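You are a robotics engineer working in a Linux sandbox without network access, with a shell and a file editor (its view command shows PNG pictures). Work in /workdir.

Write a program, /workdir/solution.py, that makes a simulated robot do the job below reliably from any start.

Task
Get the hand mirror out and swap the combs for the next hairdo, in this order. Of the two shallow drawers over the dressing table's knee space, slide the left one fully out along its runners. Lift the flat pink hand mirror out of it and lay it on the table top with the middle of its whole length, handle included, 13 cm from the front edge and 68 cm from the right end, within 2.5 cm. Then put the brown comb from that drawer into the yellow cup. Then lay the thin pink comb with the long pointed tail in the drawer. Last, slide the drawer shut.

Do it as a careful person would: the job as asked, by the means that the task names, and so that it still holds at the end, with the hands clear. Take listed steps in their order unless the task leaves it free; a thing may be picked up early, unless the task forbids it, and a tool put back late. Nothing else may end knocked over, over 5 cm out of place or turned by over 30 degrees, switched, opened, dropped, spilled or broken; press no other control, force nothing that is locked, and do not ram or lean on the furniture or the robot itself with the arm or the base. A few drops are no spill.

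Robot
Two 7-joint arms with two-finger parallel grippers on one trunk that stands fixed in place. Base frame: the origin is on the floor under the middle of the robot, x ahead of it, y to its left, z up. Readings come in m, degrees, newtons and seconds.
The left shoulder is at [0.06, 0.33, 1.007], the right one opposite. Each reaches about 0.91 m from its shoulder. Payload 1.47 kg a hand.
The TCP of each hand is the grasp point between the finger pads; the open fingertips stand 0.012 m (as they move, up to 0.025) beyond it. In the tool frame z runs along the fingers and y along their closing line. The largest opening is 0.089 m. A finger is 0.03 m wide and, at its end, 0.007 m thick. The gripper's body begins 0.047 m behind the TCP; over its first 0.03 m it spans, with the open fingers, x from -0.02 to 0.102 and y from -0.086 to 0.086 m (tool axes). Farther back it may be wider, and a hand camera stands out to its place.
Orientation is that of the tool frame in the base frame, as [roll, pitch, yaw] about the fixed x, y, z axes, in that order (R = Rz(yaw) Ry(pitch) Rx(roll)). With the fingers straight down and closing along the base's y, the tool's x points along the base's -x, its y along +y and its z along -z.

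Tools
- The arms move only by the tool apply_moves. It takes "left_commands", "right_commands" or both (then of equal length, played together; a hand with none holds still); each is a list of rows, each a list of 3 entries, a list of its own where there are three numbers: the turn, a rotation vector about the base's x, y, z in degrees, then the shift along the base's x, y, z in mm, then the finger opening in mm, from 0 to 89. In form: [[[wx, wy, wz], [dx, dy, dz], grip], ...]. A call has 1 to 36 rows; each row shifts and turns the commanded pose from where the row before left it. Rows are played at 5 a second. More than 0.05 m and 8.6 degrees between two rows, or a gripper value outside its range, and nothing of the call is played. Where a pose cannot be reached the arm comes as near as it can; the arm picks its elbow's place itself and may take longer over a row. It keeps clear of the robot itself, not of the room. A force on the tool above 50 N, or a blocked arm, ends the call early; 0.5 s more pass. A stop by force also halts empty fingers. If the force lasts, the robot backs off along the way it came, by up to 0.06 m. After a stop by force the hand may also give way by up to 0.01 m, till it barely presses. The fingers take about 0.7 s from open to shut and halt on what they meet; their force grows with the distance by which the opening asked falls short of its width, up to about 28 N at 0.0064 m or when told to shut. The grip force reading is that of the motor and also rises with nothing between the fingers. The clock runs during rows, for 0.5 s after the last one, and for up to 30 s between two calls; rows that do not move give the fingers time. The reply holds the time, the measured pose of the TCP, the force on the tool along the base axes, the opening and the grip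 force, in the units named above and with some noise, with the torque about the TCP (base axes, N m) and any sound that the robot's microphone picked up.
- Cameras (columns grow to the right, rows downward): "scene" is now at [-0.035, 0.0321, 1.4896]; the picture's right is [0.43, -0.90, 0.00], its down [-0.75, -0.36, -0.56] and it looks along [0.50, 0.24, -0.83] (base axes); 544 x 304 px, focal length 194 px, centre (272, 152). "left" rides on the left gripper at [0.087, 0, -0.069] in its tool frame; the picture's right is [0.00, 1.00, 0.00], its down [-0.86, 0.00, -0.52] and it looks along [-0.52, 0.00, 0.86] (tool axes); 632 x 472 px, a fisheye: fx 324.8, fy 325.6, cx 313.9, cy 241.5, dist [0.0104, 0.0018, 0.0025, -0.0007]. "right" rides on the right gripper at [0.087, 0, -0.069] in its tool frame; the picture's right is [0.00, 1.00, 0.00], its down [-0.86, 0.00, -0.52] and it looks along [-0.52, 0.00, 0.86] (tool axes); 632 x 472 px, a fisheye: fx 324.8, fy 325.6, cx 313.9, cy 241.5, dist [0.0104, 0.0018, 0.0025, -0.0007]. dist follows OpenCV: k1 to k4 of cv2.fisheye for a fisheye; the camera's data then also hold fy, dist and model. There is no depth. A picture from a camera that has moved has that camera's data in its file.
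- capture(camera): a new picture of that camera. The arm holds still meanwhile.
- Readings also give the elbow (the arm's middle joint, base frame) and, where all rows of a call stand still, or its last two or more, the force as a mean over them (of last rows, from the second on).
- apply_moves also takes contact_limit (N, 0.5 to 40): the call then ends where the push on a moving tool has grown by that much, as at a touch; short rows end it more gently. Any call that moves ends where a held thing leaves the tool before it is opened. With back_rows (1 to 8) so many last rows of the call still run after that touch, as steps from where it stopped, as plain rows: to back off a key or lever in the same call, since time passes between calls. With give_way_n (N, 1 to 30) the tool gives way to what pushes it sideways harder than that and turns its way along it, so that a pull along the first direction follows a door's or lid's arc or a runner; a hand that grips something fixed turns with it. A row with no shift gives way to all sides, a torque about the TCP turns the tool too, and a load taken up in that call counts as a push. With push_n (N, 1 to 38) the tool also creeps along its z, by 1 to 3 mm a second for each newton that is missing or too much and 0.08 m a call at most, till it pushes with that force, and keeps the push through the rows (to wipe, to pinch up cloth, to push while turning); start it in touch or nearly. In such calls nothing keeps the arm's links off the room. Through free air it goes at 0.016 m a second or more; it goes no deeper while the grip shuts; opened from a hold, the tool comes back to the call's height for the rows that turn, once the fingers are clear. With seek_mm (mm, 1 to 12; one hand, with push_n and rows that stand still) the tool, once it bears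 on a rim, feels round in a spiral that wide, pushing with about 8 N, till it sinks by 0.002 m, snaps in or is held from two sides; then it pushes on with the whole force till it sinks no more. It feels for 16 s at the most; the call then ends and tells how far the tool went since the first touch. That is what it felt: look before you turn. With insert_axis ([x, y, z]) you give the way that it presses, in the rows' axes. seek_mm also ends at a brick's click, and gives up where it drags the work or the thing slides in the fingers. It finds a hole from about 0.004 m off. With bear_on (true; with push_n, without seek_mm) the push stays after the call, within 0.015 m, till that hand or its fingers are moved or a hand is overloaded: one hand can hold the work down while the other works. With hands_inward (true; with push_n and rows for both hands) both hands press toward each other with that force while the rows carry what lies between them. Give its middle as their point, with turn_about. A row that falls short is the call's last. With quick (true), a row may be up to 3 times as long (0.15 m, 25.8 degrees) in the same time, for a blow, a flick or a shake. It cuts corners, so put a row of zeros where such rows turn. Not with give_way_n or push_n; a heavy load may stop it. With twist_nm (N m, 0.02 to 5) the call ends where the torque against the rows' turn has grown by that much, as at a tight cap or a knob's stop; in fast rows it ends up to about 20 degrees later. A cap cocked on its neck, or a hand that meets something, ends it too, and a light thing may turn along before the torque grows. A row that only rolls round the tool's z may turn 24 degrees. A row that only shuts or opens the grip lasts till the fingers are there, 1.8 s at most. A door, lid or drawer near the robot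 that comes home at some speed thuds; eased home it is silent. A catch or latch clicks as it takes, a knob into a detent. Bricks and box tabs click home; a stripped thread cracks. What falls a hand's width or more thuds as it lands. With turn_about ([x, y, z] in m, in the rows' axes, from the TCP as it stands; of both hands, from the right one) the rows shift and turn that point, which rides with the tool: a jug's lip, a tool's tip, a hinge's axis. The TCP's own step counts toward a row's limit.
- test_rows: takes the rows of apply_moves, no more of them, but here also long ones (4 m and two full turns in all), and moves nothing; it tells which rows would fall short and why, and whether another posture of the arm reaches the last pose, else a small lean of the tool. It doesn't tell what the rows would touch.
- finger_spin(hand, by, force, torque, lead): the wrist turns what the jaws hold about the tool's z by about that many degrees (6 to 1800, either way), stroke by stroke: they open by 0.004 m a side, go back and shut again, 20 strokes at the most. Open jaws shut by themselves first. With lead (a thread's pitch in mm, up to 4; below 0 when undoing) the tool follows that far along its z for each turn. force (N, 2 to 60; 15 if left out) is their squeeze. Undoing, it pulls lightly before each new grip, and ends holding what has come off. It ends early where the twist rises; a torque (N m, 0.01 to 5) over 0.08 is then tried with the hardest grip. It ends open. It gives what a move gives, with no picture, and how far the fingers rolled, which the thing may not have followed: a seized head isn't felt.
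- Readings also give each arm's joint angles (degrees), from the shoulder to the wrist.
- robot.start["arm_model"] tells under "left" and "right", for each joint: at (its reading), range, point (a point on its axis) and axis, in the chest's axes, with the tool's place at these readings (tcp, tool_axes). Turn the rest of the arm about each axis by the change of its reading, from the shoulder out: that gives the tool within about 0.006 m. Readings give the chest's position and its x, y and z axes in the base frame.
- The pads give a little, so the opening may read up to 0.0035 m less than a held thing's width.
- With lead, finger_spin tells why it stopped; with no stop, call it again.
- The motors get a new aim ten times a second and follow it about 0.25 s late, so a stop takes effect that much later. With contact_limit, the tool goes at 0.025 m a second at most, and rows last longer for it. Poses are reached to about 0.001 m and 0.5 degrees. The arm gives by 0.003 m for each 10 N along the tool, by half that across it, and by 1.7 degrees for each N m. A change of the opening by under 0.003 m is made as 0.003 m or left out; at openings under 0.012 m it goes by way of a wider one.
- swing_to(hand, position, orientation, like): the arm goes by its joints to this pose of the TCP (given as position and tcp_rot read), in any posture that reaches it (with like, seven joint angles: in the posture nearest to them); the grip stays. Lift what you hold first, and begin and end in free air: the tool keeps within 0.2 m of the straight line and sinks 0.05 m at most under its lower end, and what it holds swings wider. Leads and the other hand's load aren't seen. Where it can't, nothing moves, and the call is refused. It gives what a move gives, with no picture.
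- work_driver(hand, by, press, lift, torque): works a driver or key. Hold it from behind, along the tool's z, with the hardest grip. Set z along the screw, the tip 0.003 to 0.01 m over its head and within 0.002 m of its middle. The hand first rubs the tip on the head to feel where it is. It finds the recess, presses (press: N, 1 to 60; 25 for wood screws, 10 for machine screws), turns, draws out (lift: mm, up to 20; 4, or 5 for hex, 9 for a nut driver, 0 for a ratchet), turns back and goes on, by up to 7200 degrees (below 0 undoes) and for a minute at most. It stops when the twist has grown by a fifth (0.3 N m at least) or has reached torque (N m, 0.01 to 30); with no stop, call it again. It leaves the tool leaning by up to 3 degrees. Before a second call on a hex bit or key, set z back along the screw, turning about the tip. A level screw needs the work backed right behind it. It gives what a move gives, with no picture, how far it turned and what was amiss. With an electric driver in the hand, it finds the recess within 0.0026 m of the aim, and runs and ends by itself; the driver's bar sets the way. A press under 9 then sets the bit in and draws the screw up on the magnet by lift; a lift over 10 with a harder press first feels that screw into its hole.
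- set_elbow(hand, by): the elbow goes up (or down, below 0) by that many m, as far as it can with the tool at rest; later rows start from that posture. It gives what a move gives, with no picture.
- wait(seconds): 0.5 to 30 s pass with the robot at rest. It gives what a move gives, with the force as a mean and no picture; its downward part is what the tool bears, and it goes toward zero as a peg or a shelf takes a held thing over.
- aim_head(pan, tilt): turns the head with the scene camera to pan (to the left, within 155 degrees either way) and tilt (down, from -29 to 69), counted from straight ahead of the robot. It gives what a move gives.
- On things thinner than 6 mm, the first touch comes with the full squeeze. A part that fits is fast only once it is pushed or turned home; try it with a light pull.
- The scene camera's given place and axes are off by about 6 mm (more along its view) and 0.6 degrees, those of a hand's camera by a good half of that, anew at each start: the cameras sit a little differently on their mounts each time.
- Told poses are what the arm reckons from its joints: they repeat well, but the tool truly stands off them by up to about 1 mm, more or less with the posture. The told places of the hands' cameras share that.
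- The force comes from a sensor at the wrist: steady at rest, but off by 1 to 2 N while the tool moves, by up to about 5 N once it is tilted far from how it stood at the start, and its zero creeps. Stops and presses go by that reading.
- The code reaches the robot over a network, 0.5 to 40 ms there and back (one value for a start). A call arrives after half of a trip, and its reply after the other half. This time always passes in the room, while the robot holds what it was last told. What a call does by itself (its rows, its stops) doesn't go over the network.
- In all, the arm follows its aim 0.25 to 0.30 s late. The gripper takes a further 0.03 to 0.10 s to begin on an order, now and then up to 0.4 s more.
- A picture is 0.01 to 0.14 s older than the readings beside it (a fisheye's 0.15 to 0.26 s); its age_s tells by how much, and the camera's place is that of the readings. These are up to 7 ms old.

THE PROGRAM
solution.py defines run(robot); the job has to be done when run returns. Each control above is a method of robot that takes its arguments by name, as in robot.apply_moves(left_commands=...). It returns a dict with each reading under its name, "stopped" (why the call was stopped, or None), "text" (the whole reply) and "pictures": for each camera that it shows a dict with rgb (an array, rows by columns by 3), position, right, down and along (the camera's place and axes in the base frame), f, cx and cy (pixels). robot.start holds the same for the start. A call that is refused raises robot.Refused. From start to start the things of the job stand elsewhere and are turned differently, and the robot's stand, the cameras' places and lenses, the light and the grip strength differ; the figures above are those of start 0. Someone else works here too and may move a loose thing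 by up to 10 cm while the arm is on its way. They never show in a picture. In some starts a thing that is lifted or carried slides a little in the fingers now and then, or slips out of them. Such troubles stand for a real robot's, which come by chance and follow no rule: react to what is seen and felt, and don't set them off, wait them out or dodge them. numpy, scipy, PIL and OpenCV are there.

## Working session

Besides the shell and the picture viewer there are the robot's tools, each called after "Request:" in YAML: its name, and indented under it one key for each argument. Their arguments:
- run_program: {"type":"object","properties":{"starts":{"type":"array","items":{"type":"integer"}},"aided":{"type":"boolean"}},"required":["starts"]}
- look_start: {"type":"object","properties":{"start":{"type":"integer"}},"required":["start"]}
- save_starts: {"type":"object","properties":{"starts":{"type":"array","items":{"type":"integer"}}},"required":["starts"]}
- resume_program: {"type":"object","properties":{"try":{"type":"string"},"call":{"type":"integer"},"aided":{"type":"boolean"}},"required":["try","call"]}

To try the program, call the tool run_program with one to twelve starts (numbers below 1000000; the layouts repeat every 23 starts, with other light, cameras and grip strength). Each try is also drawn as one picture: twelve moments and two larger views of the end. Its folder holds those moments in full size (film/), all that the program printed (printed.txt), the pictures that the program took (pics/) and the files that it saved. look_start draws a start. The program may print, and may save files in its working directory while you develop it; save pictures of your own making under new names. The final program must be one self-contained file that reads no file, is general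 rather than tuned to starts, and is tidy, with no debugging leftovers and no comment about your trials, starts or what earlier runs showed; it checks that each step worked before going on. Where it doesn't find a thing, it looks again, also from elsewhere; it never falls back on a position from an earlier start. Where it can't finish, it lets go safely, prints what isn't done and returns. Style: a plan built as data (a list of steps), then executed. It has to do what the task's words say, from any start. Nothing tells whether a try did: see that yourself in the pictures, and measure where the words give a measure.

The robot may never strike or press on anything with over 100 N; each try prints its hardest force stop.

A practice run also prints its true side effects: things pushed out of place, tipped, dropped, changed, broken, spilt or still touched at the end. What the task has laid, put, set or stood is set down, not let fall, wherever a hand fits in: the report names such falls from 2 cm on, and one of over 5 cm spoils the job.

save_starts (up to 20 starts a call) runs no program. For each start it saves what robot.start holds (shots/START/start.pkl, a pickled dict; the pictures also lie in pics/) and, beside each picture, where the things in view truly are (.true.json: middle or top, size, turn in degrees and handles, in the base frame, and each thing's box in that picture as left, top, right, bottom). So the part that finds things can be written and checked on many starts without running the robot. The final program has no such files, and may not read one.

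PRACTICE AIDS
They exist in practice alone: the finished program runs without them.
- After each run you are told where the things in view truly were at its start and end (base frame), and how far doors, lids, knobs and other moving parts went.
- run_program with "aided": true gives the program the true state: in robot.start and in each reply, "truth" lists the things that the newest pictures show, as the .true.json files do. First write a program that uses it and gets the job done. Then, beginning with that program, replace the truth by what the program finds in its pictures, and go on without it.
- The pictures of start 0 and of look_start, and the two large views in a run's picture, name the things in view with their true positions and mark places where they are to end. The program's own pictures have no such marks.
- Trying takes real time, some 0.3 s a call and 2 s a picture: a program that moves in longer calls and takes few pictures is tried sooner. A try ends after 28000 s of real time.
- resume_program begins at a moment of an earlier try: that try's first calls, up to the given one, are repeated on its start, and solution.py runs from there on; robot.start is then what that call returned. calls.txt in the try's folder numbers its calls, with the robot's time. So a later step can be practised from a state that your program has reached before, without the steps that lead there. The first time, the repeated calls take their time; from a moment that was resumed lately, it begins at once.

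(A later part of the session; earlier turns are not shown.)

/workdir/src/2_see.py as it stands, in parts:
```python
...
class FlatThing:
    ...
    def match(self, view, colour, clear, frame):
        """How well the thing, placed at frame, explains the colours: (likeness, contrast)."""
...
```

```bash
cd /workdir && python3 - <<'EOF'
import glob,re,numpy as np
F={};E=[];S=[]
for d in sorted(glob.glob('runs/0[2-4]*')):
    try: L=open(d+'/log.txt').read().split('\n')
    except: continue
    for l in L:
        if 'give_way' in l:
            F[int(d.split('start')[1])]=float(re.search(r'F \[([-\d.]+)',l)[1]); break
    if d>'runs/028':
      for a,b in zip(L,L[1:]):
        m=re.match(r'  find hand mirror \[(.*?)\].*likeness ([\d.]+)',b); t=re.search(r'hand mirror \[(.*?)\]',a)
        if m and t and float(m[2])>.55:
            e=np.array(m[1].split(),float); tt=np.array(t[1].split(),float)
            if e[2]>.76: E.append((round(1000*np.linalg.norm(e-tt)),round(1000*np.linalg.norm(e[:2]-[.13,-.279])),float(m[2])))
    m=re.search(r'  table \[.*\] \S+ ([\d.]+)','\n'.join(L))
    if m: S.append(round(float(m[1]),2))
print(len(F),sorted(F.values())); print(sorted(e[0] for e in E)[-8:],sorted(e[1] for e in E)[-8:],sorted(e[2] for e in E)[:5]); print(sorted(S)[:10])
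EOF
```

```text
38 [7.0, 8.4, 8.4, 8.6, 8.7, 8.8, 9.0, 9.4, 9.4, 9.7, 9.8, 10.3, 10.3, 10.6, 10.7, 10.8, 11.3, 11.8, 11.9, 11.9, 12.4, 13.2, 13.2, 13.5, 14.1, 14.1, 14.2, 14.3, 14.4, 14.5, 15.0, 15.0, 15.2, 15.2, 16.0, 16.6, 16.8, 17.4]
[710, 711, 711, 712, 712, 712, 712, 712] [254, 254, 254, 255, 255, 255, 255, 255] [0.64, 0.65, 0.65, 0.66, 0.66]
[0.37, 0.37, 0.38, 0.38, 0.38, 0.38, 0.38, 0.39, 0.39, 0.39]
```

```bash
cd /workdir && ./build.sh && wc -l src/*.py solution.py && cat build.sh && cat src/1_head.py
```

```text
1493 solution.py
   197 src/1_head.py
   340 src/2_see.py
   257 src/3_arm.py
   221 src/4_plan.py
   439 src/5_job.py
  1493 solution.py
  2947 total
#!/bin/bash
cd /workdir
if [ "$1" = final ]; then cat src/*.py | grep -v '#dbg$' > solution.py; else cat src/*.py dev/hooks.py > solution.py; fi
python3 -m py_compile solution.py && rm -rf __pycache__ && wc -l solution.py
"""Get the hand mirror out of the dressing table's left drawer and swap the combs.

All planning is done in the table's frame: the origin lies on the floor under the
front edge, at the middle of the left drawer; x runs into the table, y to the left.
A hand pose is [x, y, z, heading, lean, roll] in m and degrees. Heading is the side
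that the hand's camera stands on, lean tips the fingers toward that side, and roll
tips them to the left of it; with neither, the fingers point straight down.
"""
import contextlib
import itertools
from collections import Counter
from dataclasses import dataclass, replace
from functools import cached_property, lru_cache
from typing import Callable

import cv2
import numpy as np
from scipy.spatial.transform import Rotation

# The dressing table's build (m).
TOP_Z, TOP_UNDERSIDE_Z = 0.76, 0.734
RIGHT_END_Y = -0.959
FRONT_X = 0.003
BAR_X, BAR_Z, BAR_WIDTH = -0.028, 0.685, 0.010
TRAVEL = 0.32
TRAY_Z, TRAY_FRONT_X, TRAY_HALF_WIDTH = 0.65, -0.291, 0.129
FREE_STRIP_DEPTH = 0.26

CUP_HEIGHT, CUP_BOTTOM, CUP_FOOT_RADIUS, CUP_RIM_RADIUS = 0.10, 0.005, 0.029, 0.036

MIRROR_GOAL = np.array([0.13, RIGHT_END_Y + 0.68])

# How the hands work (m, degrees).
WIDE_OPEN, PRESS_OPENING, BAR_OPENING = 0.089, 0.012, 0.021
PINCH_PLAY = 0.016                   # how much wider than a thing the fingers open
TIGHT, AMPLE = 0.007, 0.02           # the least clearance for a hand, and more than it needs
HOVER, NEARBY = 0.06, 0.015          # height of the last look, and what may be corrected from there
DIP = 0.12                           # from over the cup's rim down to its bottom
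BAR_DEPTH = 0.011                    # how far beyond the TCP the drawer's bar is held
STEEP_ROLL, SLIGHT_ROLL = -48, -13   # the hand's slant on the bar: near the table, and near the trunk
SWING_Z = 1.05                       # at this height a hand may swing over everything
REGRIP_AT = 0.12                     # how far out the drawer is when the slant is changed


class Setback(Exception):
    """Something did not go as planned; the step may be tried again."""


def turn_z(degrees):
    cos, sin = np.cos(np.radians(degrees)), np.sin(np.radians(degrees))
    return np.array([[cos, -sin, 0.0], [sin, cos, 0.0], [0.0, 0.0, 1.0]])


def direction(degrees):
    return turn_z(degrees)[:, 0]


def bearing(vector):
    return np.degrees(np.arctan2(vector[1], vector[0]))


def wrap(degrees, around=0.0):
    return (degrees - around + 180.0) % 360.0 - 180.0 + around


def lattice(*axes):
    return np.stack(np.meshgrid(*axes, indexing="ij"), -1).astype(float)


def best(rated):
    """Of several pairs (rating, thing), the one that is rated highest."""
    return max(rated, key=lambda pair: pair[0])


def climb(score, start, steps, halvings=4):
    """Pattern search for the nearest maximum of score; gives (arguments, value)."""
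    here, steps = np.array(start, float), np.array(steps, float)
    top = score(here)
    moves = [np.array(m) for m in itertools.product((-1, 0, 1), repeat=len(here)) if 0 < np.abs(m).sum() <= 3]
    for _ in range(halvings):
        for _ in range(8):
            value, trial = best((score(here + m * steps), here + m * steps) for m in moves)
            if value <= top:
                break
            here, top = trial, value
        steps /= 2
    return here, top


@dataclass(frozen=True)
class Frame:
    """A rigid placement: where an origin lies and where its axes (columns) point."""
    origin: np.ndarray
    axes: np.ndarray

    @classmethod
    def level(cls, x, y, z, yaw, flipped=False):
        side = -1.0 if flipped else 1.0
        return cls(np.array([x, y, z], float), turn_z(yaw) * [1.0, side, side])

    @classmethod
    def of_hand(cls, pose):
        tilt = Rotation.from_rotvec([pose[5], -pose[4], 0.0], degrees=True).as_matrix()
        return cls(np.array(pose[:3], float), turn_z(pose[3]) @ tilt * [1.0, -1.0, -1.0])

    def hand_pose(self):
        turn = Rotation.from_matrix(self.axes * [1.0, -1.0, -1.0])
        heading = 2 * np.degrees(np.arctan2(*turn.as_quat()[2:]))
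        roll, back, _ = (Rotation.from_matrix(turn_z(-heading)) * turn).as_rotvec(degrees=True)
        return np.array([*self.origin, wrap(heading), -back, roll])

    def __call__(self, points):
        return np.asarray(points, float) @ self.axes.T + self.origin

    def __matmul__(self, inner):
        return Frame(self(inner.origin), self.axes @ inner.axes)

    def inverse(self):
        return Frame(-self.origin @ self.axes, self.axes.T)

    def shifted(self, shift):
        return Frame(self.origin + shift, self.axes)

    @property
    def yaw(self):
        return bearing(self.axes[:, 0])


BASE = Frame.level(0, 0, 0, 0)


# ---------------------------------------------------------------- the hand's shape

def fingertip_depth(opening):
    """How far the fingertips stand beyond the TCP; they swing on links."""
    return np.sqrt(0.0547 ** 2 - (opening / 2 - 0.0095) ** 2) - 0.030


def finger_boxes(opening):
    """Pads, their backing and the links, as (x, y, z) ranges in tool axes."""
    pad, tip = opening / 2, fingertip_depth(opening)
    knuckle = np.interp(opening, [0, 0.03, 0.055, 0.089], [0.053, 0.065, 0.075, 0.086])
    one_side = [((-0.015, 0.015), (pad, pad + 0.007), (tip - 0.040, tip)),
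                ((-0.009, 0.009), (pad + 0.007, pad + 0.014), (tip - 0.040, tip - 0.010)),
                ((-0.014, 0.014), (pad, pad + 0.025), (tip - 0.070, tip - 0.042)),
                ((-0.007, 0.007), (pad + 0.025, knuckle), (tip - 0.076, tip - 0.060))]
    return one_side + [(x, (-y[1], -y[0]), z) for x, y, z in one_side]


ARM_LENGTH = 0.64                             # from the shoulder to the wrist's centre, nearly stretched
WRIST_BEHIND, WRIST_OFFSET = 0.2467, 0.076    # how far that centre lies behind the TCP, and off the tool's axis
HOUSING = ((-0.026, 0.026), (-0.050, 0.050), (-0.090, -0.047))
BODY_BOXES = [HOUSING,
              ((-0.038, 0.038), (-0.050, 0.050), (-0.200, -0.090)),
              ((-0.060, -0.035), (-0.025, 0.025), (-0.122, -0.080)),
              ((0.070, 0.108), (-0.014, 0.014), (-0.100, -0.058)),
              ((0.038, 0.075), (-0.006, 0.006), (-0.125, -0.090))]


def box_points(box, spacing):
    axes = [np.linspace(low, high, int(np.ceil((high - low) / spacing)) + 1) for low, high in box]
    points = lattice(*axes).reshape(-1, 3)
    on_faces = (np.isclose(points, np.min(box, 1)) | np.isclose(points, np.max(box, 1))).sum(1)
    return points[on_faces >= 2]


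@lru_cache(maxsize=None)
def hand_points(opening_mm):
    """Points on the edges of the fingers, the gripper, its camera and the wrist."""
    wrist = [0.125 * direction(angle) - [0, 0, back] for angle in range(0, 360, 20) for back in (0.225, 0.27)]
    return np.vstack([box_points(box, 0.015) for box in finger_boxes(opening_mm / 1000) + BODY_BOXES] + [wrist])


def resting_pose(point, heading, lean, opening, slope=0.0):
    """The pose in which the lowest edge of the fingertips lies at point, on ground that rises ahead by slope."""
    edge, turns = [-0.015 * np.sign(lean), 0.0, fingertip_depth(opening)], [heading, lean + slope, 0.0]
    return np.array([*(point - Frame.of_hand([0, 0, 0, *turns])(edge)), *turns])


def moved(pose, x=0.0, y=0.0, z=0.0):
    return np.add(pose, [x, y, z, 0.0, 0.0, 0.0])


def backed_off(pose, distance):
    return moved(pose, *(-distance * Frame.of_hand(pose).axes[:, 2]))


def between(start, end, step, turn):
    """Evenly spaced poses after start, up to end; the fingers' direction changes the shortest way."""
    def with_tilt_turned(pose, sense):
        return np.array([*pose[:4], *turn_z(sense * pose[3])[:2, :2] @ pose[4:]])

    first, last = with_tilt_turned(start, 1), with_tilt_turned(end, 1)
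    count = max(1.0, np.linalg.norm((last - first)[:3]) / step, np.linalg.norm((last - first)[3:]) / turn)
    return [with_tilt_turned(pose, -1) for pose in np.linspace(first, last, int(np.ceil(count)) + 1)[1:]]
```

```bash
cd /workdir && cat src/2_see.py
```

```text
# ---------------------------------------------------------------- seeing

def ramp(value, zero, one):
    return np.clip((value - zero) / (one - zero), 0.0, 1.0)


def pixel_values(image, pixels):
    flat = np.clip(pixels.reshape(-1, 2), -9, 9999).astype(np.float32)
    padded = np.pad(flat, ((0, -len(flat) % 512), (0, 0))).reshape(-1, 512, 2)
    values = cv2.remap(image, padded, None, cv2.INTER_LINEAR).reshape(-1, *image.shape[2:])
    return values[:len(flat)].reshape(pixels.shape[:-1] + image.shape[2:])


class View:
    """A hand camera's picture, with colours taken relative to the white furniture."""

    def __init__(self, picture, table, hand, opening, mount_error=(0.0, 0.0, 0.0)):
        from_base = table.inverse()
        self.hand, self.opening = from_base @ hand, opening
        self.eye = from_base(picture["position"]) + self.hand.axes @ mount_error
        self.axes = np.array([picture[key] for key in ("right", "down", "along")]) @ table.axes
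        self.focal = np.array([picture["f"], picture["fy"]])
        self.centre = np.array([picture["cx"], picture["cy"]])
        self.distortion = np.array([*picture["dist"][::-1], 1.0])
        rgb = cv2.GaussianBlur(np.asarray(picture["rgb"], np.float32), (0, 0), 0.7)
        red, green, blue = np.moveaxis(np.log(rgb + 8.0), -1, 0)
        pale = (green > np.quantile(green, 0.4)) & (rgb.max(-1) < 250)
        self.light = green
        self.red, self.blue = (c - green - np.median((c - green)[pale]) for c in (red, blue))
        self.yellow = ramp(-self.blue, 0.35, 0.65) * ramp(self.red + 0.45 * self.blue, 0.1, 0.0)
        rows, columns = np.indices(green.shape)
        in_lens = np.hypot(columns - self.centre[0], rows - self.centre[1]) < 1.06 * self.focal[0]
        self.clear = in_lens.astype(np.float32)
        housing = [(HOUSING[0], (y, y + 0.01), HOUSING[2]) for y in np.arange(*HOUSING[1], 0.01)]
        for box in finger_boxes(opening) + housing:
            self.hide(self.hand(box_points(box, 0.01)))

    def hide(self, points):
        """Marks the part of the picture that these points span as not showing the room."""
        hull = cv2.convexHull(np.round(self.project(points)).astype(np.int32))
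        cv2.fillConvexPoly(self.clear, hull, 0)
        cv2.polylines(self.clear, [hull], True, 0, 6)

    def project(self, points):
        local = (points - self.eye) @ self.axes.T
        across = np.maximum(np.hypot(local[..., 0], local[..., 1]), 1e-9)
        angle = np.minimum(np.arctan2(across, local[..., 2]), 1.5)
        bent = angle * np.polyval(self.distortion, angle ** 2)
        return local[..., :2] * (bent / across)[..., None] * self.focal + self.centre

    def at(self, image, points):
        return pixel_values(image, self.project(points))

    def sees_under_top(self, points):
        """False for points in the drawer that the table top hides."""
        slope = (self.eye[0] - points[..., 0]) / (self.eye[2] - points[..., 2])
        passing_x = points[..., 0] + slope * (np.where(slope < 0, TOP_UNDERSIDE_Z, TOP_Z) - points[..., 2])
        return (points[..., 2] > TOP_UNDERSIDE_Z) | (passing_x < 0)


def mount_error(view):
    """How far the camera sits from its told place (tool axes), judged by where the fingertips show."""
    pad, tip = view.opening / 2, fingertip_depth(view.opening)
    edges = np.array([((0.015, pad + 0.007, tip - 0.009), (0.015, pad + 0.007, tip - 0.001)),
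                      ((0.015, pad + 0.006, tip), (0.015, pad + 0.003, tip)),
                      ((0.012, pad, tip - 0.0005), (-0.012, pad, tip - 0.0005)),
                      ((-0.0145, pad, tip - 0.003), (-0.0145, pad, tip - 0.025))])
    edges = np.vstack([edges, edges[:, ::-1] * [1, -1, 1]])
    points = np.linspace(edges[:, 0], edges[:, 1], 8, axis=1)
    light = cv2.GaussianBlur(view.light, (0, 0), 1.0)

    def contrast(errors):
        pixels = view.project(view.hand(points - errors[..., None, None, :]))
        along = np.gradient(pixels, axis=-2)
        outward = along[..., ::-1] * [-1, 1] / np.linalg.norm(along, axis=-1, keepdims=True)
        step = pixel_values(light, pixels + 2 * outward) - pixel_values(light, pixels - 2 * outward)
        return np.tanh(step).mean((-1, -2))

    errors = lattice(*[np.arange(-0.012, 0.0121, 0.001)] * 3).reshape(-1, 3)
    error, strength = climb(contrast, errors[contrast(errors).argmax()], [0.0005] * 3, 2)
    note("  mount", error, strength)  #dbg
    return error if strength > 0.2 else np.zeros(3)


# Lines of the shut dressing table: their two ends, and whether they are an edge or a gap.
TABLE_LINES = [
    ((0.003, -0.163, 0.645), (0.003, -0.163, 0.725), "gap"),
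    ((0.003, -0.489, 0.645), (0.003, -0.489, 0.725), "gap"),
    ((0.002, 0.150, 0.731), (0.002, -0.480, 0.731), "gap"),
    ((0.003, 0.164, 0.450), (0.003, 0.164, 0.720), "edge"),
    ((0.003, 0.140, 0.637), (0.003, -0.150, 0.637), "edge"),
    ((0.003, -0.170, 0.637), (0.003, -0.470, 0.637), "edge"),
    ((0.003, -0.929, 0.450), (0.003, -0.929, 0.720), "edge"),
    ((0.020, RIGHT_END_Y + 0.004, TOP_Z), (0.220, RIGHT_END_Y + 0.004, TOP_Z), "edge"),
    ((BAR_X, 0.050, BAR_Z), (BAR_X, -0.050, BAR_Z), "bar"),
    ((BAR_X, -0.275, BAR_Z), (BAR_X, -0.375, BAR_Z), "bar"),
]


def table_evidence(view, blur, yaw, shifts):
    """How well the table's lines show in the view, for each of several placements."""
    light = cv2.GaussianBlur(view.light, (0, 0), blur)
    total, seen = 0.0, 0.0
    for start, end, kind in TABLE_LINES:
        points = np.linspace(start, end, 8) @ turn_z(yaw).T + shifts[:, None]
        pixels = view.project(points)
        along = np.gradient(pixels, axis=1)
        across = along[..., ::-1] * [1, -1] / np.linalg.norm(along, axis=-1, keepdims=True).clip(1e-6)
        reach = 2.0 * blur
        if kind == "bar":
            reach += view.focal[0] * BAR_WIDTH / 2 / np.linalg.norm(points - view.eye, axis=-1)[..., None]
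        before, on, after = (pixel_values(light, pixels + k * reach * across) for k in (-1, 0, 1))
        contrast = {"edge": np.abs(before - after) - np.abs(before + after - 2 * on),
                    "gap": 3.0 * (np.minimum(before, after) - on),
                    "bar": np.minimum(np.abs(before - on), np.abs(after - on))}[kind].clip(0)
        clear = pixel_values(view.clear, pixels + reach * across) * pixel_values(view.clear, pixels - reach * across)
        total = total + (clear * contrast / (contrast + 0.12)).mean(1)
        seen = seen + clear.mean(1)
    return total / np.maximum(seen, 4.0)


def fit_table(views, x_range, y_range, yaw_range):
    """The table's placement in the views' frame, and the share of its lines that show."""
    middle = np.array([np.mean(x_range), np.mean(y_range), np.mean(yaw_range)])
    span = np.array([np.ptp(x_range), np.ptp(y_range), np.ptp(yaw_range)]) / 2
    for blur, step, turn in ((3.0, 0.008, 2.0), (1.5, 0.003, 0.5), (1.0, 0.001, 0.15)):
        xs, ys, yaws = (m + s * np.arange(-(r // s), r // s + 1) for m, r, s in zip(middle, span, (step, step, turn)))
        shifts = lattice(xs, ys, [0.0]).reshape(-1, 3)
        scores = np.array([np.mean([table_evidence(v, blur, yaw, shifts) for v in views], 0) for yaw in yaws])
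        which_yaw, which_shift = np.unravel_index(scores.argmax(), scores.shape)
        middle = np.array([*shifts[which_shift, :2], yaws[which_yaw]])
        span = np.minimum(span, [3 * step, 3 * step, 2 * turn])
    return Frame.level(middle[0], middle[1], 0.0, middle[2]), scores.max()


def mirror_cover(a, b):
    """Share of the colour at a place along (a) and across (b) a thing; NaN: anything."""
    from_head = np.hypot(a - 0.06, b)
    half_width = np.interp(a, [-0.1175, -0.112, -0.1, -0.02, 0.004], [0, 0.009, 0.013, 0.0095, 0.013], 0, 0)
    return np.where(from_head < 0.052, np.nan, (from_head < 0.0575) | (np.abs(b) < half_width))


def comb_cover(a, b):
    return ((np.abs(a) < 0.0875) & (np.abs(b) < 0.02)) * np.where(b > 0.003, 1.0, 0.7)


def tail_comb_cover(a, b):
    half_width = np.interp(a, [-0.11, 0.005, 0.11], [0.001, 0.0045, 0.005], 0, 0)
    spine = np.abs(b - np.interp(a, [-0.11, 0.005], [-0.011, -0.009])) < half_width
    teeth = (a > 0.005) & (a < 0.11) & (np.abs(b) < 0.014)
    return np.maximum(spine, 0.55 * teeth)


def pale_pink(view):
    return ramp(view.red, 0.03, 0.27) * ramp(view.blue, -0.02, 0.06) * ramp(view.red, 0.9, 0.6)


def deep_pink(view):
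    return ramp(view.red, 0.1, 0.9) * ramp(view.blue - 0.25 * view.red, -0.05, 0.05)


def brown(view):
    warmth = view.red - view.blue
    warm = ramp(warmth, -0.05, 0.28) * ramp(warmth, 0.75, 0.5) * ramp(view.blue, 0.12, 0.03)
    return 0.55 * warm + 0.55 * (5.0 - view.light)


@dataclass(frozen=True)
class Pinch:
    """A way to take a flat thing by its edges, in the thing's own axes.

    A thin thing needs some lean: the pads hold it better by a corner than along their rim.
    """
    along: float
    across: float
    width: float
    heading: float
    lean: float
    cost: float


class FlatThing:
    """A flat thing: how it looks, where to pinch it, and where to press to slide it.

    A heavy one swivels in the fingers; sags are angles that it may come to.
    """

    def __init__(self, name, thickness, lift, cover, colour, pinches, press_points, sags=()):
        self.name, self.thickness, self.lift, self.colour = name, thickness, lift, colour
        self.pinches, self.press_points, self.sags = pinches, press_points, sags
        grid = lattice(np.arange(-0.1305, 0.131, 0.0015), np.arange(-0.0705, 0.071, 0.0015), [0.0])[:, :, 0]
        share = cover(grid[..., 0], grid[..., 1])
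        body = share != 0
        near = cv2.dilate(body.astype(np.uint8), np.ones((11, 11), np.uint8)) > 0
        used = near & ~np.isnan(share)
        self.samples, self.shares = grid[used], share[used]
        rim = body & (cv2.erode(body.astype(np.uint8), np.ones((3, 3), np.uint8)) == 0)
        self.outline = grid[rim][::7]

    def resting(self, x, y, surface_z, yaw, pitch=0.0, flipped=False):
        """Its frame when it lies on a surface, or leans with only its lower end on it."""
        level = Frame.level(x, y, surface_z + self.thickness / 2, yaw, flipped)
        axes = Rotation.from_rotvec(pitch * direction(yaw + 90), degrees=True).as_matrix() @ level.axes
        return Frame(level.origin - [0, 0, (self.outline @ axes[2]).min()], axes)

    def pinching_pose(self, pinch, place, opening):
        """The hand's pose when its fingertips stand on both sides of the thing, level with its underside."""
        underside = place([pinch.along, pinch.across, 0.0]) - [0, 0, self.thickness / 2]
        slope = np.degrees(np.arcsin(place.axes[2] @ direction(pinch.heading)))
        return resting_pose(underside, place.yaw + pinch.heading, pinch.lean, opening, slope)

    def match(self, view, colour, clear, frame):
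        """How well the thing, placed at frame, explains the colours: (likeness, contrast)."""
        points = frame(self.samples)
        pixels = view.project(points)
        weight = pixel_values(clear, pixels) * view.sees_under_top(points)
        visible = weight @ self.shares / self.shares.sum()
        if visible < 0.15:
            return 0.0, 0.0
        (spread, shared), (_, seen_spread) = np.cov(self.shares, pixel_values(colour, pixels), aweights=weight)
        likeness = shared / np.sqrt(spread * (seen_spread + 0.01) + 1e-9)
        return likeness * min(1.0, visible / 0.5) ** 0.2, shared / (spread + 1e-9)


MIRROR = FlatThing(
    "hand mirror", 0.012, 0.16, mirror_cover, pale_pink,
    [Pinch(-0.020, 0.0, 0.022, 0, 0, 0.0)],
    [(-0.015, 0.0)], (-8, -16, -30, -55))
COMB = FlatThing(
    "brown comb", 0.004, 0.06, comb_cover, brown,
    [Pinch(a, 0.0, 0.040, heading, lean, cost)
     for a, heading in ((0.053, 0), (-0.053, 180)) for lean, cost in ((-8, 0.0), (17, 0.2), (8, 0.6))],
    [(a, b) for b in (0.0, -0.009, 0.009) for a in (0.0, -0.03, 0.03, -0.06, 0.06)])
TAIL_COMB = FlatThing(
    "tail comb", 0.004, 0.04, tail_comb_cover, deep_pink,
    [Pinch(a, b, width, heading, side * lean, place_cost + lean_cost)
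     for a, b, width, place_cost in [(-0.024, -0.0095, 0.009, 0.0), (-0.04, -0.01, 0.008, 0.15),
                                     (0.025, 0, 0.028, 0.3), (0.045, 0, 0.028, 0.3),
                                     (0.065, 0, 0.028, 0.5), (0.09, 0, 0.028, 0.7)]
     for lean, lean_cost in ((16, 0.0), (24, 0.05), (8, 0.3)) for heading in (0, 180) for side in (1, -1)],
    [(0.04, -0.005), (0.08, -0.005), (0.0, -0.009), (-0.035, -0.01)])


def surface_under(place):
    return TOP_Z if place.origin[2] > TOP_Z else TRAY_Z


def leans(place):
    return abs(place.axes[2, 0]) > 0.12


def likely_places(view, thing, colour, clear, area):
    """The three places and turns (x, y, yaw) in the area that look most like the thing lying flat."""
    cell, half = 0.003, 44
    *ranges, surface_z = area
    ground = lattice(*(np.arange(low - half * cell, high + half * cell, cell) for low, high in ranges),
                     [surface_z + thing.thickness / 2])[:, :, 0]
    weight = view.at(clear, ground) * view.sees_under_top(ground)
    seen = view.at(colour, ground)
    guesses = []
    for yaw in range(0, 360, 6):
        cells = tuple(np.round(thing.samples @ turn_z(yaw).T / cell)[:, :2].astype(int).clip(-half, half).T + half)

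        def total(image, values):
            stamp = np.zeros((2 * half + 1,) * 2, np.float32)
            np.add.at(stamp, cells, values / len(thing.shares))
            return cv2.matchTemplate(image.astype(np.float32), stamp, cv2.TM_CCORR)

        ones = np.ones_like(thing.shares)
        visible = total(weight, ones).clip(1e-3)
        share, shown = total(weight, thing.shares) / visible, total(weight * seen, ones) / visible
        shared = total(weight * seen, thing.shares) / visible - share * shown
        spread = (total(weight * seen ** 2, ones) / visible - shown ** 2).clip(0)
        score = shared / np.sqrt(spread + 0.01) * np.minimum(1.0, visible / 0.5)
        row, column = np.unravel_index(score.argmax(), score.shape)
        guesses.append((score.max(), [*ground[row + half, column + half, :2], yaw]))
    peaks = [g for i, g in enumerate(guesses) if g[0] >= max(guesses[i - 1][0], guesses[(i + 1) % len(guesses)][0])]
    return [place for _, place in sorted(peaks, reverse=True)[:3]]


def find_lying(view, thing, area, least_likeness=0.65):
    """The frame of a thing that lies or leans in the area (x range, y range, surface z), or None."""
    colour, clear, surface_z = thing.colour(view), view.clear * (view.yellow < 0.2), area[2]

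    def fit(place, flipped, pitch=None):
        def frame_of(x, y, *turns):
            frame = thing.resting(x, y, surface_z, *turns, flipped=flipped)
            sight = view.eye - [x, y, surface_z]
            return frame.shifted(sight * [1, 1, 0] * (frame.origin[2] - surface_z) / sight[2])

        guess = place if pitch is None else [*place, pitch]
        found, likeness = climb(lambda trial: thing.match(view, colour, clear, frame_of(*trial))[0],
                                guess, [0.003, 0.003, 2.4, 3.0][:len(guess)], 3)
        return likeness, frame_of(*found)

    guesses = list(itertools.product(likely_places(view, thing, colour, clear, area), (False, True)))
    likeness, frame = best(fit(*guess) for guess in guesses)
    if surface_z == TRAY_Z and likeness < 0.8:
        leaning = best(fit(*guess, pitch) for guess in guesses for pitch in (-20, 20))
        note("  leaning %.2f flat %.2f" % (leaning[0], likeness), leaning[1].origin, leaning[1].axes[:, 0])  #dbg
        if leaning[0] > likeness + 0.1 and leans(leaning[1]):
            likeness, frame = leaning
    contrast = thing.match(view, colour, clear, frame)[1]
    note("  find", thing.name, frame.origin, round(frame.yaw, 1), "likeness %.2f contrast %.2f" % (likeness, contrast))  #dbg
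    return frame if likeness > least_likeness and contrast > 0.4 else None


CUP_OUTLINE = np.array([radius * direction(angle) + [0, 0, TOP_Z + height] for angle in range(0, 360, 15)
                        for radius, height in ((CUP_FOOT_RADIUS, 0.0), (CUP_RIM_RADIUS, CUP_HEIGHT))])
CUP_MOUTH = CUP_OUTLINE[1::2] * [0.85, 0.85, 1.0]


def cup_silhouette(view, place, outline=CUP_OUTLINE):
    hull = cv2.convexHull(np.round(16 * view.project(outline + [*place, 0.0])).astype(np.int32))
    return cv2.fillConvexPoly(np.zeros(view.clear.shape, np.uint8), hull, 1, shift=4)


def yellow_share(view, region):
    """How much of what shows of the region is yellow; NaN if too little of it shows."""
    shown = region * view.clear
    return np.average(view.yellow, weights=shown) if shown.sum() > 200 else np.nan


def find_cup(view):
    """Where the upright yellow cup stands on the table's front strip, or None."""
    vote = (view.yellow - 0.4) * view.clear
    places = lattice(np.arange(0.0, 0.32, 0.01), np.arange(-0.6, 0.45, 0.01), [0.0]).reshape(-1, 3)
    near = places[view.at(vote, places[:, None] + CUP_OUTLINE * [0.7, 0.7, 1.0]).sum(1).argmax(), :2]

    def votes(place):
        return vote[cup_silhouette(view, place) > 0].sum()

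    guesses = near + lattice(*[np.arange(-0.02, 0.021, 0.01)] * 2).reshape(-1, 2)
    place, _ = climb(votes, max(guesses, key=votes), [0.004, 0.004])
    inside = cup_silhouette(view, place)
    around = cv2.dilate(inside, np.ones((21, 21), np.uint8)) - inside
    note("  cup", place, "%.2f %.2f" % (yellow_share(view, inside), yellow_share(view, around)))  #dbg
    return place if yellow_share(view, inside) > 0.5 and yellow_share(view, around) < 0.12 else None
```

```bash
cd /workdir && cat src/3_arm.py src/4_plan.py
```

```text
# ---------------------------------------------------------------- the room and the arms

class Room:
    """What the hands have to keep clear of."""

    FIXED = [((0.001, 0.6), (-1.0, 1.0), (TOP_UNDERSIDE_Z, TOP_Z)),      # table top
             ((0.003, 0.6), (0.14, 1.0), (0.0, TOP_Z)),                  # left of the drawer
             ((0.003, 0.6), (-1.0, -0.14), (0.0, TOP_Z)),                # right of the drawer
             ((-0.035, 0.0), (-1.0, -0.26), (0.0, BAR_Z + BAR_WIDTH)),   # the other handles
             ((FREE_STRIP_DEPTH, 0.6), (-1.0, 1.0), (TOP_Z, 0.80)),      # low things on the top
             ((0.34, 0.6), (-1.0, 1.0), (TOP_Z, 1.15)),                  # tall things at the back
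             ((0.08, 0.6), (0.40, 1.0), (TOP_Z, 0.96)),                  # things at the left end
             ((-0.42, 0.0), (0.235, 0.7), (0.0, 0.77)),                  # the high chair
             ((-0.21, -0.08), (0.275, 0.41), (0.0, 0.96))]               # what stands on its tray

    def __init__(self):
        self.drawer_out = 0.0
        self.cup = None
        self.cup_is_filled = False

    def boxes(self):
        front, side = TRAY_FRONT_X + TRAVEL - self.drawer_out, TRAY_HALF_WIDTH
        return np.array(self.FIXED + [
            ((front, 0.4), (-side, side), (0.0, TRAY_Z)),
            ((front, 0.4), (side, side + 0.012), (0.0, 0.708)),
            ((front, 0.4), (-side - 0.012, -side), (0.0, 0.708)),
            ((front - 0.026, front), (-0.162, 0.162), (0.0, 0.729)),
            ((front - 0.062, front), (-0.065, 0.065), (0.0, BAR_Z + BAR_WIDTH / 2))])

    def clearance(self, points):
        """The least distance from any of the points to anything in the room."""
        boxes = self.boxes()
        outside = np.maximum(boxes[:, :, 0] - points[:, None], points[:, None] - boxes[:, :, 1])
        least = (np.linalg.norm(outside.clip(0), axis=-1) + outside.max(-1).clip(None, 0)).min()
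        if self.cup is not None:
            over_rim = points[:, 2] - TOP_Z - CUP_HEIGHT
            stands_out = 0.08 if self.cup_is_filled else 0.0
            radius = CUP_RIM_RADIUS + 0.35 * over_rim.clip(-0.01, stands_out)
            beside = np.linalg.norm(points[:, :2] - self.cup, axis=1) - radius
            least = min(least, np.maximum(beside, over_rim - stands_out).min())
        return least

    def hand_clearance(self, pose, opening, surface_z=0.0, load=None):
        """Clearance of a hand and its load, leaving aside the surface that it works on."""
        points = hand_points(round(opening * 1000))
        if load is not None:
            points = np.vstack([points, load.points])
        points = Frame.of_hand(pose)(points)
        points[:, 2] = points[:, 2].clip(surface_z + AMPLE)
        return self.clearance(points)


@dataclass(frozen=True)
class Load:
    """A thing in the fingers: the spot it came from and, in tool axes, how it sat then and where it is pinched."""
    thing: FlatThing
    width: float
    came_from: tuple
    seat: Frame
    pivot: np.ndarray
    slip: float = 0.0
    sag: float = 0.0

    @classmethod
    def pinched(cls, thing, pinch, place=None):
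        place = place or Frame.level(0, 0, 0, 0)
        to_tool = Frame.of_hand(thing.pinching_pose(pinch, place, pinch.width)).inverse()
        return cls(thing, pinch.width, (*place.origin[:2], surface_under(place), place.yaw),
                   to_tool @ place, to_tool(place([pinch.along, pinch.across, 0.0])))

    @property
    def grip(self):
        tilt = Rotation.from_euler("y", self.sag, degrees=True).as_matrix()
        return Frame(self.pivot - tilt @ self.pivot, tilt) @ self.seat.shifted(self.slip * self.seat.axes[:, 0])

    @cached_property
    def points(self):
        """Its outline as it sits now, and as it may come to sit."""
        return np.vstack([replace(self, sag=sag).grip(self.thing.outline) for sag in (self.sag, *self.thing.sags[-2:])])


class Arm:
    """One arm, moved and read in the table's frame."""

    def __init__(self, job, side):
        self.job, self.robot, self.side = job, job.robot, side
        self.outward = 1.0 if side == "left" else -1.0
        self.asked_opening = self.opening
        self.load = None
        self.mount_error = np.zeros(3)
        self.mount_error = mount_error(self.view(job.robot.start))

    def reading(self, name):
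        return self.job.readings[f"{self.side}_{name}"]

    @property
    def opening(self):
        return self.reading("opening")

    @property
    def shoulder(self):
        return self.job.table.inverse()([0.06, 0.33 * self.outward, 1.007])

    @property
    def in_base(self):
        turn = Rotation.from_euler("xyz", self.reading("tcp_rot"), degrees=True)
        return Frame(np.array(self.reading("position")), turn.as_matrix())

    @property
    def frame(self):
        return self.job.table.inverse() @ self.in_base

    @property
    def pose(self):
        return self.unwound(self.frame.hand_pose())

    @property
    def parking(self):
        """A pose out of the other arm's way, from which the camera overlooks the table top."""
        return np.array([-0.02, 0.36 if self.side == "left" else -0.45, SWING_Z, 0.0, 30.0, -22.0 * self.outward])

    def azimuth(self, point):
        return bearing(np.subtract(point[:2], self.shoulder[:2]))

    def unwound(self, pose):
        """The pose with its heading counted the way that the wrist turns to it."""
        return np.array([*pose[:3], wrap(pose[3], self.azimuth(pose)), *pose[4:]])

    def twist(self, pose):
        return abs(wrap(pose[3] - self.azimuth(pose)))

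    def overreach(self, pose):
        """About how far the pose lies beyond what the arm reaches with its elbow up; below zero within it."""
        hand = Frame.of_hand(pose)
        wrist = hand([0.0, 0.0, -WRIST_BEHIND]) - self.shoulder
        along, distance = wrist @ hand.axes[:, 2], np.linalg.norm(wrist)
        bent_up = np.sign(hand.axes[2, 2] - wrist[2] / distance)
        stretch = np.hypot(along, np.sqrt(distance ** 2 - along ** 2) + bent_up * WRIST_OFFSET)
        return max(stretch - ARM_LENGTH, (self.twist(pose) - 165) / 2000)

    def call(self, control, **arguments):
        self.job.readings = getattr(self.robot, control)(**arguments)
        return self.job.readings["stopped"]

    def play(self, path, step, turn=6.5, start=None, **options):
        """Sends the hand along the path in short rows; gives the reason if it was stopped.

        Rows count from the commanded pose: give it as start while a force holds the hand back from it.
        """
        poses = [self.pose if start is None else start]
        for pose in path:
            poses.extend(between(poses[-1], self.unwound(pose), step, turn))
        frames = [self.job.table @ Frame.of_hand(pose) for pose in poses]
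        rows = [[Rotation.from_matrix(after.axes @ before.axes.T).as_rotvec(degrees=True).tolist(),
                 (1000 * (after.origin - before.origin)).tolist(), min(89.0, 1000 * self.asked_opening)]
                for before, after in zip(frames, frames[1:])]
        for first in range(0, len(rows), 36):
            stopped = self.call("apply_moves", **{f"{self.side}_commands": rows[first:first + 36]}, **options)
            if stopped:
                return stopped
        return None

    def move(self, *path, step=0.03):
        stopped = self.play(path, step)
        if stopped:
            raise Setback(stopped)
        self.check_arrival(path[-1])

    def feel(self, *path, limit, step=0.003):
        """Moves slowly until something pushes back; tells whether it did."""
        stopped = self.play(path, step, 3.0, contact_limit=limit)
        if not stopped:
            self.check_arrival(path[-1])
        elif "force" not in stopped:
            raise Setback(stopped)
        return bool(stopped)

    def is_at(self, pose, metres, degrees):
        miss = self.pose - self.unwound(pose)
        return np.linalg.norm(miss[:3]) < metres and np.abs(miss[3:]).max() < degrees

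    def check_arrival(self, pose):
        if not self.is_at(pose, 0.012, 6.0):
            note("  miss", self.pose - self.unwound(pose))  #dbg
            raise Setback(f"the {self.side} arm did not get where it was sent")

    def set_fingers(self, opening):
        self.asked_opening = opening
        self.call("apply_moves", **{f"{self.side}_commands": [[[0, 0, 0], [0, 0, 0], min(89.0, 1000 * opening)]]})

    @property
    def is_holding(self):
        return self.load is not None and self.opening > 0.002

    def check_grip(self):
        if not self.is_holding:
            raise Setback(f"the {self.load.thing.name} has slipped out of the fingers")

    def release(self):
        self.check_grip()
        width, self.load = self.load.width, None
        self.set_fingers(max(width, self.opening) + PINCH_PLAY)

    @property
    def is_high(self):
        return self.pose[2] > SWING_Z - 0.03

    def high_over(self, pose):
        offset = pose[:2] - self.shoulder[:2]
        return np.array([*self.shoulder[:2] + offset * min(1.0, 0.58 / np.linalg.norm(offset)), SWING_Z, *pose[3:]])

    def go_by_joints(self, pose):
        """Goes to the pose with the elbow outward and the wrist unwound, if the robot finds a way."""
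        goal = self.job.table @ Frame.of_hand(pose)
        inward, heading = -self.outward * self.azimuth(pose), -self.outward * self.unwound(pose)[3]
        with contextlib.suppress(self.robot.Refused):
            self.call("swing_to", hand=self.side, position=goal.origin.tolist(),
                      orientation=Rotation.from_matrix(goal.axes).as_euler("xyz", degrees=True).tolist(),
                      like=[float(inward - 25), 10, 25, 100, 0, 60, float(np.clip(inward - heading, -170, 170))])

    def swing(self, pose):
        """Rises and swings over to a high pose. An arm that is cramped by its joints' limits rises by the joints."""
        above = self.unwound(self.high_over(self.pose))
        if not self.is_high:
            stopped = self.play(plan_route(self, above), 0.035)
            if not stopped and not self.is_high and self.pose[2] > TOP_Z + 0.12:
                self.go_by_joints(above)
        if not self.is_high:
            raise Setback(f"the {self.side} arm cannot rise")
        self.go_by_joints(pose)

    def travel(self, pose, opening=None):
        """Goes to the pose through free air, with the fingers no wider than they have to be."""
        if opening is not None and opening < self.asked_opening - 0.002:
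            self.set_fingers(opening)
        if self.load is None and not self.is_at(pose, NEARBY, 10.0):
            wrist_is_flipped = abs(self.reading("joint angles")[4]) > 90
            if pose[2] >= SWING_Z:
                self.swing(pose)
            elif wrist_is_flipped or self.is_high:
                self.swing(self.high_over(pose) * [1, 1, 1, 1, 0, 0])
        if not self.is_at(pose, 0.002, 1.0):
            self.move(*plan_route(self, self.unwound(pose)), step=0.035)
        if opening is not None and opening > self.asked_opening + 0.002:
            self.set_fingers(opening)

    def park(self):
        self.travel(self.parking, WIDE_OPEN)

    def view(self, reply):
        return View(reply["pictures"][self.side], self.job.table, self.in_base, self.opening, self.mount_error)

    def look(self):
        self.call("wait", seconds=0.5)
        return self.view(self.robot.capture(camera=self.side))


# ---------------------------------------------------------------- planning

POSE_WEIGHTS = np.array([1, 1, 1, 0.001, 0.001, 0.001])
TURNING_PLACES = [(-0.15, 0.0), (-0.02, 0.0), (0.05, -0.06), (0.05, 0.06), (0.05, -0.2), (0.05, 0.15)]


def along_path(path, step=0.02, turn=10.0):
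    return itertools.chain([path[0]], *(between(a, b, step, turn) for a, b in zip(path, path[1:])))


def route_cost(route):
    """How long a route takes; the time counts more, the farther a thing could drop from the hand."""
    legs, passed = np.diff(route, axis=0), np.linspace(route[:-1], route[1:], 12)
    rows = np.hypot(np.linalg.norm(legs[:, :3], axis=1) / 0.035, np.linalg.norm(legs[:, 3:], axis=1) / 6.5)
    ground = np.select([passed[..., 0] > 0.04, np.abs(passed[..., 1]) < 0.08], [TOP_Z, TRAY_Z], 0.0)
    return rows @ (passed[..., 2] - ground).clip(0.05).mean(0)


def plain_routes(start, target, is_free):
    """Yields free ways, the cheapest first: straight, or up, across (maybe by a place to turn) and down."""
    routes = [[start, target]]
    for z in np.arange(min(start[2], target[2]), 1.16, 0.03):
        first, last = (moved(end, z=max(0.0, z - end[2])) for end in (start, target))
        routes.append([start, first, last, target])
        for place, turns in itertools.product([start[:2]] + TURNING_PLACES,
                                              ((start, start), (start, target), (target, target))):
            routes.append([start, first, *(np.array([*place, z, *end[3:]]) for end in turns), last, target])
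    for route in sorted(routes, key=route_cost):
        if all(map(is_free, route)) and all(map(is_free, along_path(route))):
            yield route


def straightened(route, is_free):
    """The route without the waypoints that it can do without."""
    for end in range(len(route) - 1, 0, -1):
        if end == 1 or all(map(is_free, along_path([route[0], route[end]]))):
            return route[:1] + straightened(route[end:], is_free)
    return route


def winding_routes(start, target, is_free):
    """Yields free ways found by growing a tree of ways from either end toward the same random poses."""
    chance, turns = np.random.default_rng(0), list(along_path([start, target]))
    trees = outward, inward = [[start]], [[target]]
    for _ in range(1500):
        aim = np.array([*chance.uniform([-0.2, -0.3, 0.8], [0.22, 0.3, 1.1]), *chance.choice(turns)[3:]])
        for tree in trees:
            way = tree[np.linalg.norm(([way[-1] for way in tree] - aim) * POSE_WEIGHTS, axis=1).argmin()]
            onward = list(itertools.takewhile(is_free, along_path([way[-1], aim])))
            if len(onward) > 1:
                tree.append(way + onward[-1:])
        if np.allclose(outward[-1][-1], aim) and np.allclose(inward[-1][-1], aim):
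            yield straightened(outward[-1] + inward[-1][-2::-1], is_free)


def plan_route(arm, target):
    """Waypoints of a short way to the target that keeps the hand and its load clear of the room."""
    start = arm.pose
    farthest = max(0.0, arm.overreach(start), arm.overreach(target))

    @lru_cache(maxsize=None)
    def clearance(*pose):
        return arm.job.room.hand_clearance(pose, arm.opening, load=arm.load)

    def is_free(pose):
        needed = min(clearance(*end) + 0.2 * np.linalg.norm(np.delete((pose - end) * POSE_WEIGHTS, 2))
                     for end in (start, target))
        return arm.overreach(pose) < farthest + 0.001 and clearance(*pose) > min(needed, margin) - 0.002

    for margin in (AMPLE, TIGHT):
        for search, count in ((plain_routes, 1), (winding_routes, 12)):
            routes = list(itertools.islice(search(start, target, is_free), count))
            if routes:
                note("  route", search.__name__, margin, *np.round(min(routes, key=route_cost), 2)) if search is winding_routes or margin < AMPLE else None  #dbg
                return min(routes, key=route_cost)[1:]
    note("  no route", start, target, clearance(*start), clearance(*target))  #dbg
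    raise Setback(f"there is no free way for the {arm.side} arm")


@dataclass(frozen=True)
class Grasp:
    """A planned pinch; pose is where the open fingertips touch the surface."""
    arm: Arm
    pose: np.ndarray
    opening: float
    pinch: Pinch

    @property
    def hover(self):
        return moved(self.pose, z=HOVER)


@dataclass(frozen=True)
class Slide:
    """A planned slide; pose is where the fingertips touch the thing."""
    arm: Arm
    pose: np.ndarray
    shift: np.ndarray
    opening: float = PRESS_OPENING

    @property
    def poised(self):
        return moved(self.pose, z=0.008)

    @property
    def hover(self):
        return backed_off(self.poised, HOVER)

    def path_from(self, pose):
        end = moved(pose, *self.shift)
        return [pose, end, end, moved(end, z=0.03)]


def path_clearance(arm, path, opening, surface_z, least):
    """The clearance along a path, or None if that is under least or the path is out of reach."""
    free = AMPLE
    if max(map(arm.overreach, path)) > -0.004:
        return None
    for pose in along_path(path):
        free = min(free, arm.job.room.hand_clearance(pose, opening, surface_z))
        if free < least:
            return None
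    return free


def possible_grasps(holds, thing, place, least):
    """Yields (cost, grasp) for each hold (arm, pinch) that can take the thing and lift it straight up."""
    surface_z = surface_under(place)
    if surface_z == TRAY_Z and place(thing.outline)[:, 0].max() > -least:
        return
    for arm, pinch in holds:
        opening = pinch.width + PINCH_PLAY
        grasp = Grasp(arm, thing.pinching_pose(pinch, place, opening), opening, pinch)
        free = path_clearance(arm, [grasp.pose, grasp.hover], opening, surface_z, least)
        if free is not None:
            drawbacks = (arm is not holds[0][0]) + arm.job.pinches_tried[thing, pinch.along]
            at_hand = arm.is_at(grasp.hover, NEARBY, 7.0)
            yield pinch.cost + 0.4 * drawbacks + 40 * (AMPLE - free) + arm.twist(grasp.pose) / 600 - at_hand, grasp


def cheapest(options):
    return min(options, key=lambda option: option[0], default=(None, None))[1]


def possible_presses(arms, thing, place, shift):
    """Yields (cost, slide) for each way to press on the thing and slide it along."""
    surface_z = surface_under(place)
    for arm, (rank, point), heading, lean in itertools.product(
            arms, enumerate(thing.press_points), (0, 45, -45, 90, -90), (10, 25, 45)):
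        top = place([*point, 0.0]) + [0, 0, thing.thickness / 2]
        slide = Slide(arm, resting_pose(top, heading, lean, PRESS_OPENING), shift)
        free = path_clearance(arm, [slide.hover, *slide.path_from(slide.pose)], PRESS_OPENING, surface_z, TIGHT)
        if free is not None:
            at_hand = arm.is_at(slide.hover, NEARBY, 7.0)
            yield 100 * (AMPLE - free) + 0.03 * rank + abs(lean - 25) / 200 + abs(heading) / 300 - at_hand, slide


def free_shifts(room, thing, place, lengths):
    """Yields the shifts by which the thing can slide without meeting anything; from under the top, straight out."""
    outline = place(thing.outline) + [0, 0, AMPLE]
    gap = min(room.clearance(outline) - 0.002, 0.010)
    on_top = place.origin[2] > TOP_Z
    angles = (180, 0, 150, 210, 90, 270, 120, 240, 45, 315) if on_top or outline[:, 0].max() < 0 else (180,)
    for length, angle in itertools.product(lengths, angles):
        shift = length * direction(angle)
        stays_on = not on_top or place.shifted(shift).origin[0] > 0.05
        if stays_on and all(room.clearance(outline + offset) > gap for offset in np.linspace(0, shift, 9)):
            yield shift


def plan_slide(job, holds, thing, place, may_take_two=True):
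    """A short slide, or the first of two, to bring the thing to where one of the holds fits."""
    def press(shift):
        return cheapest(possible_presses(job.arms if place.origin[2] > TOP_Z else [job.right], thing, place, shift))

    for shift in free_shifts(job.room, thing, place, np.arange(0.03, 0.2, 0.015)):
        falling_short = place.shifted(shift * (1 - 0.01 / np.linalg.norm(shift)))
        slide = any(possible_grasps(holds, thing, falling_short, 0.016)) and press(shift)
        if slide:
            return slide
    for shift in free_shifts(job.room, thing, place, (0.04, 0.08, 0.12, 0.16) if may_take_two else ()):
        slide = press(shift)
        if slide and plan_slide(job, holds, thing, place.shifted(0.9 * shift), may_take_two=False):
            return slide
    return None


def possible_layings(arm, load, spots):
    """Yields (cost, way down) for each spot (x, y, surface z, yaw) where the load can be laid.

    The way is an arc about the thing's far end, which touches first if the thing has sagged.
    """
    thing, flipped = load.thing, load.seat.axes[2, 2] > 0
    for (rank, (x, y, z, yaw)), sag in itertools.product(enumerate(spots), thing.sags[:-1] or [load.sag]):
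        lying = Frame.level(x, y, z + thing.thickness / 2, yaw, flipped)
        hand = lying @ replace(load, sag=sag).grip.inverse()
        down = moved(hand.hand_pose(), z=max(0.0, z - hand(hand_points(round(1000 * load.width)))[:, 2].min()))
        hang = max(0.0, z - hand(load.points)[:, 2].min())
        arc = [moved(down, *6 * up ** 2 * direction(yaw)[:2], up + 0.004) for up in np.arange(0, hang + 0.01, 0.02)]
        way = [moved(arc[-1], z=0.02), *arc[::-1], down]
        free = path_clearance(arm, [*way, moved(down, z=HOVER)], load.width + PINCH_PLAY, z, TIGHT)
        around = arm.job.room.clearance(lying(thing.outline) + [0, 0, AMPLE])
        if free is not None and around > TIGHT:
            turning = arm.twist(down) / 900 + abs(arm.unwound(down)[3] - arm.pose[3]) / 600
            yield 40 * (AMPLE - min(free, around)) + 0.03 * rank + abs(sag) / 100 + turning, way


def plan_dip(arm, load):
    """The pose in which the comb, held upright by its upper end, stands on the cup's bottom."""
    cup, ends = arm.job.room.cup, load.grip([[-0.0875, 0, 0], [0.0875, 0, 0]])
    foot, head = ends[ends[:, 0].argsort()]
    raised = np.degrees(np.arctan2(foot[2] - head[2], head[0] - foot[0]))
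    for slant, swerve in itertools.product((10, 5, 15), (0, 15, -15, 30, -30)):
        heading = arm.azimuth(cup) + swerve
        pose = np.array([0, 0, 0, heading, 90 - slant - raised, 0])
        pose[:3] = [*cup, TOP_Z + CUP_BOTTOM] - 0.0004 * slant * direction(heading) - Frame.of_hand(pose)(foot)
        if path_clearance(arm, [pose, moved(pose, z=DIP)], load.width + PINCH_PLAY, 0.0, 0.003) is not None:
            return pose
    return None
```

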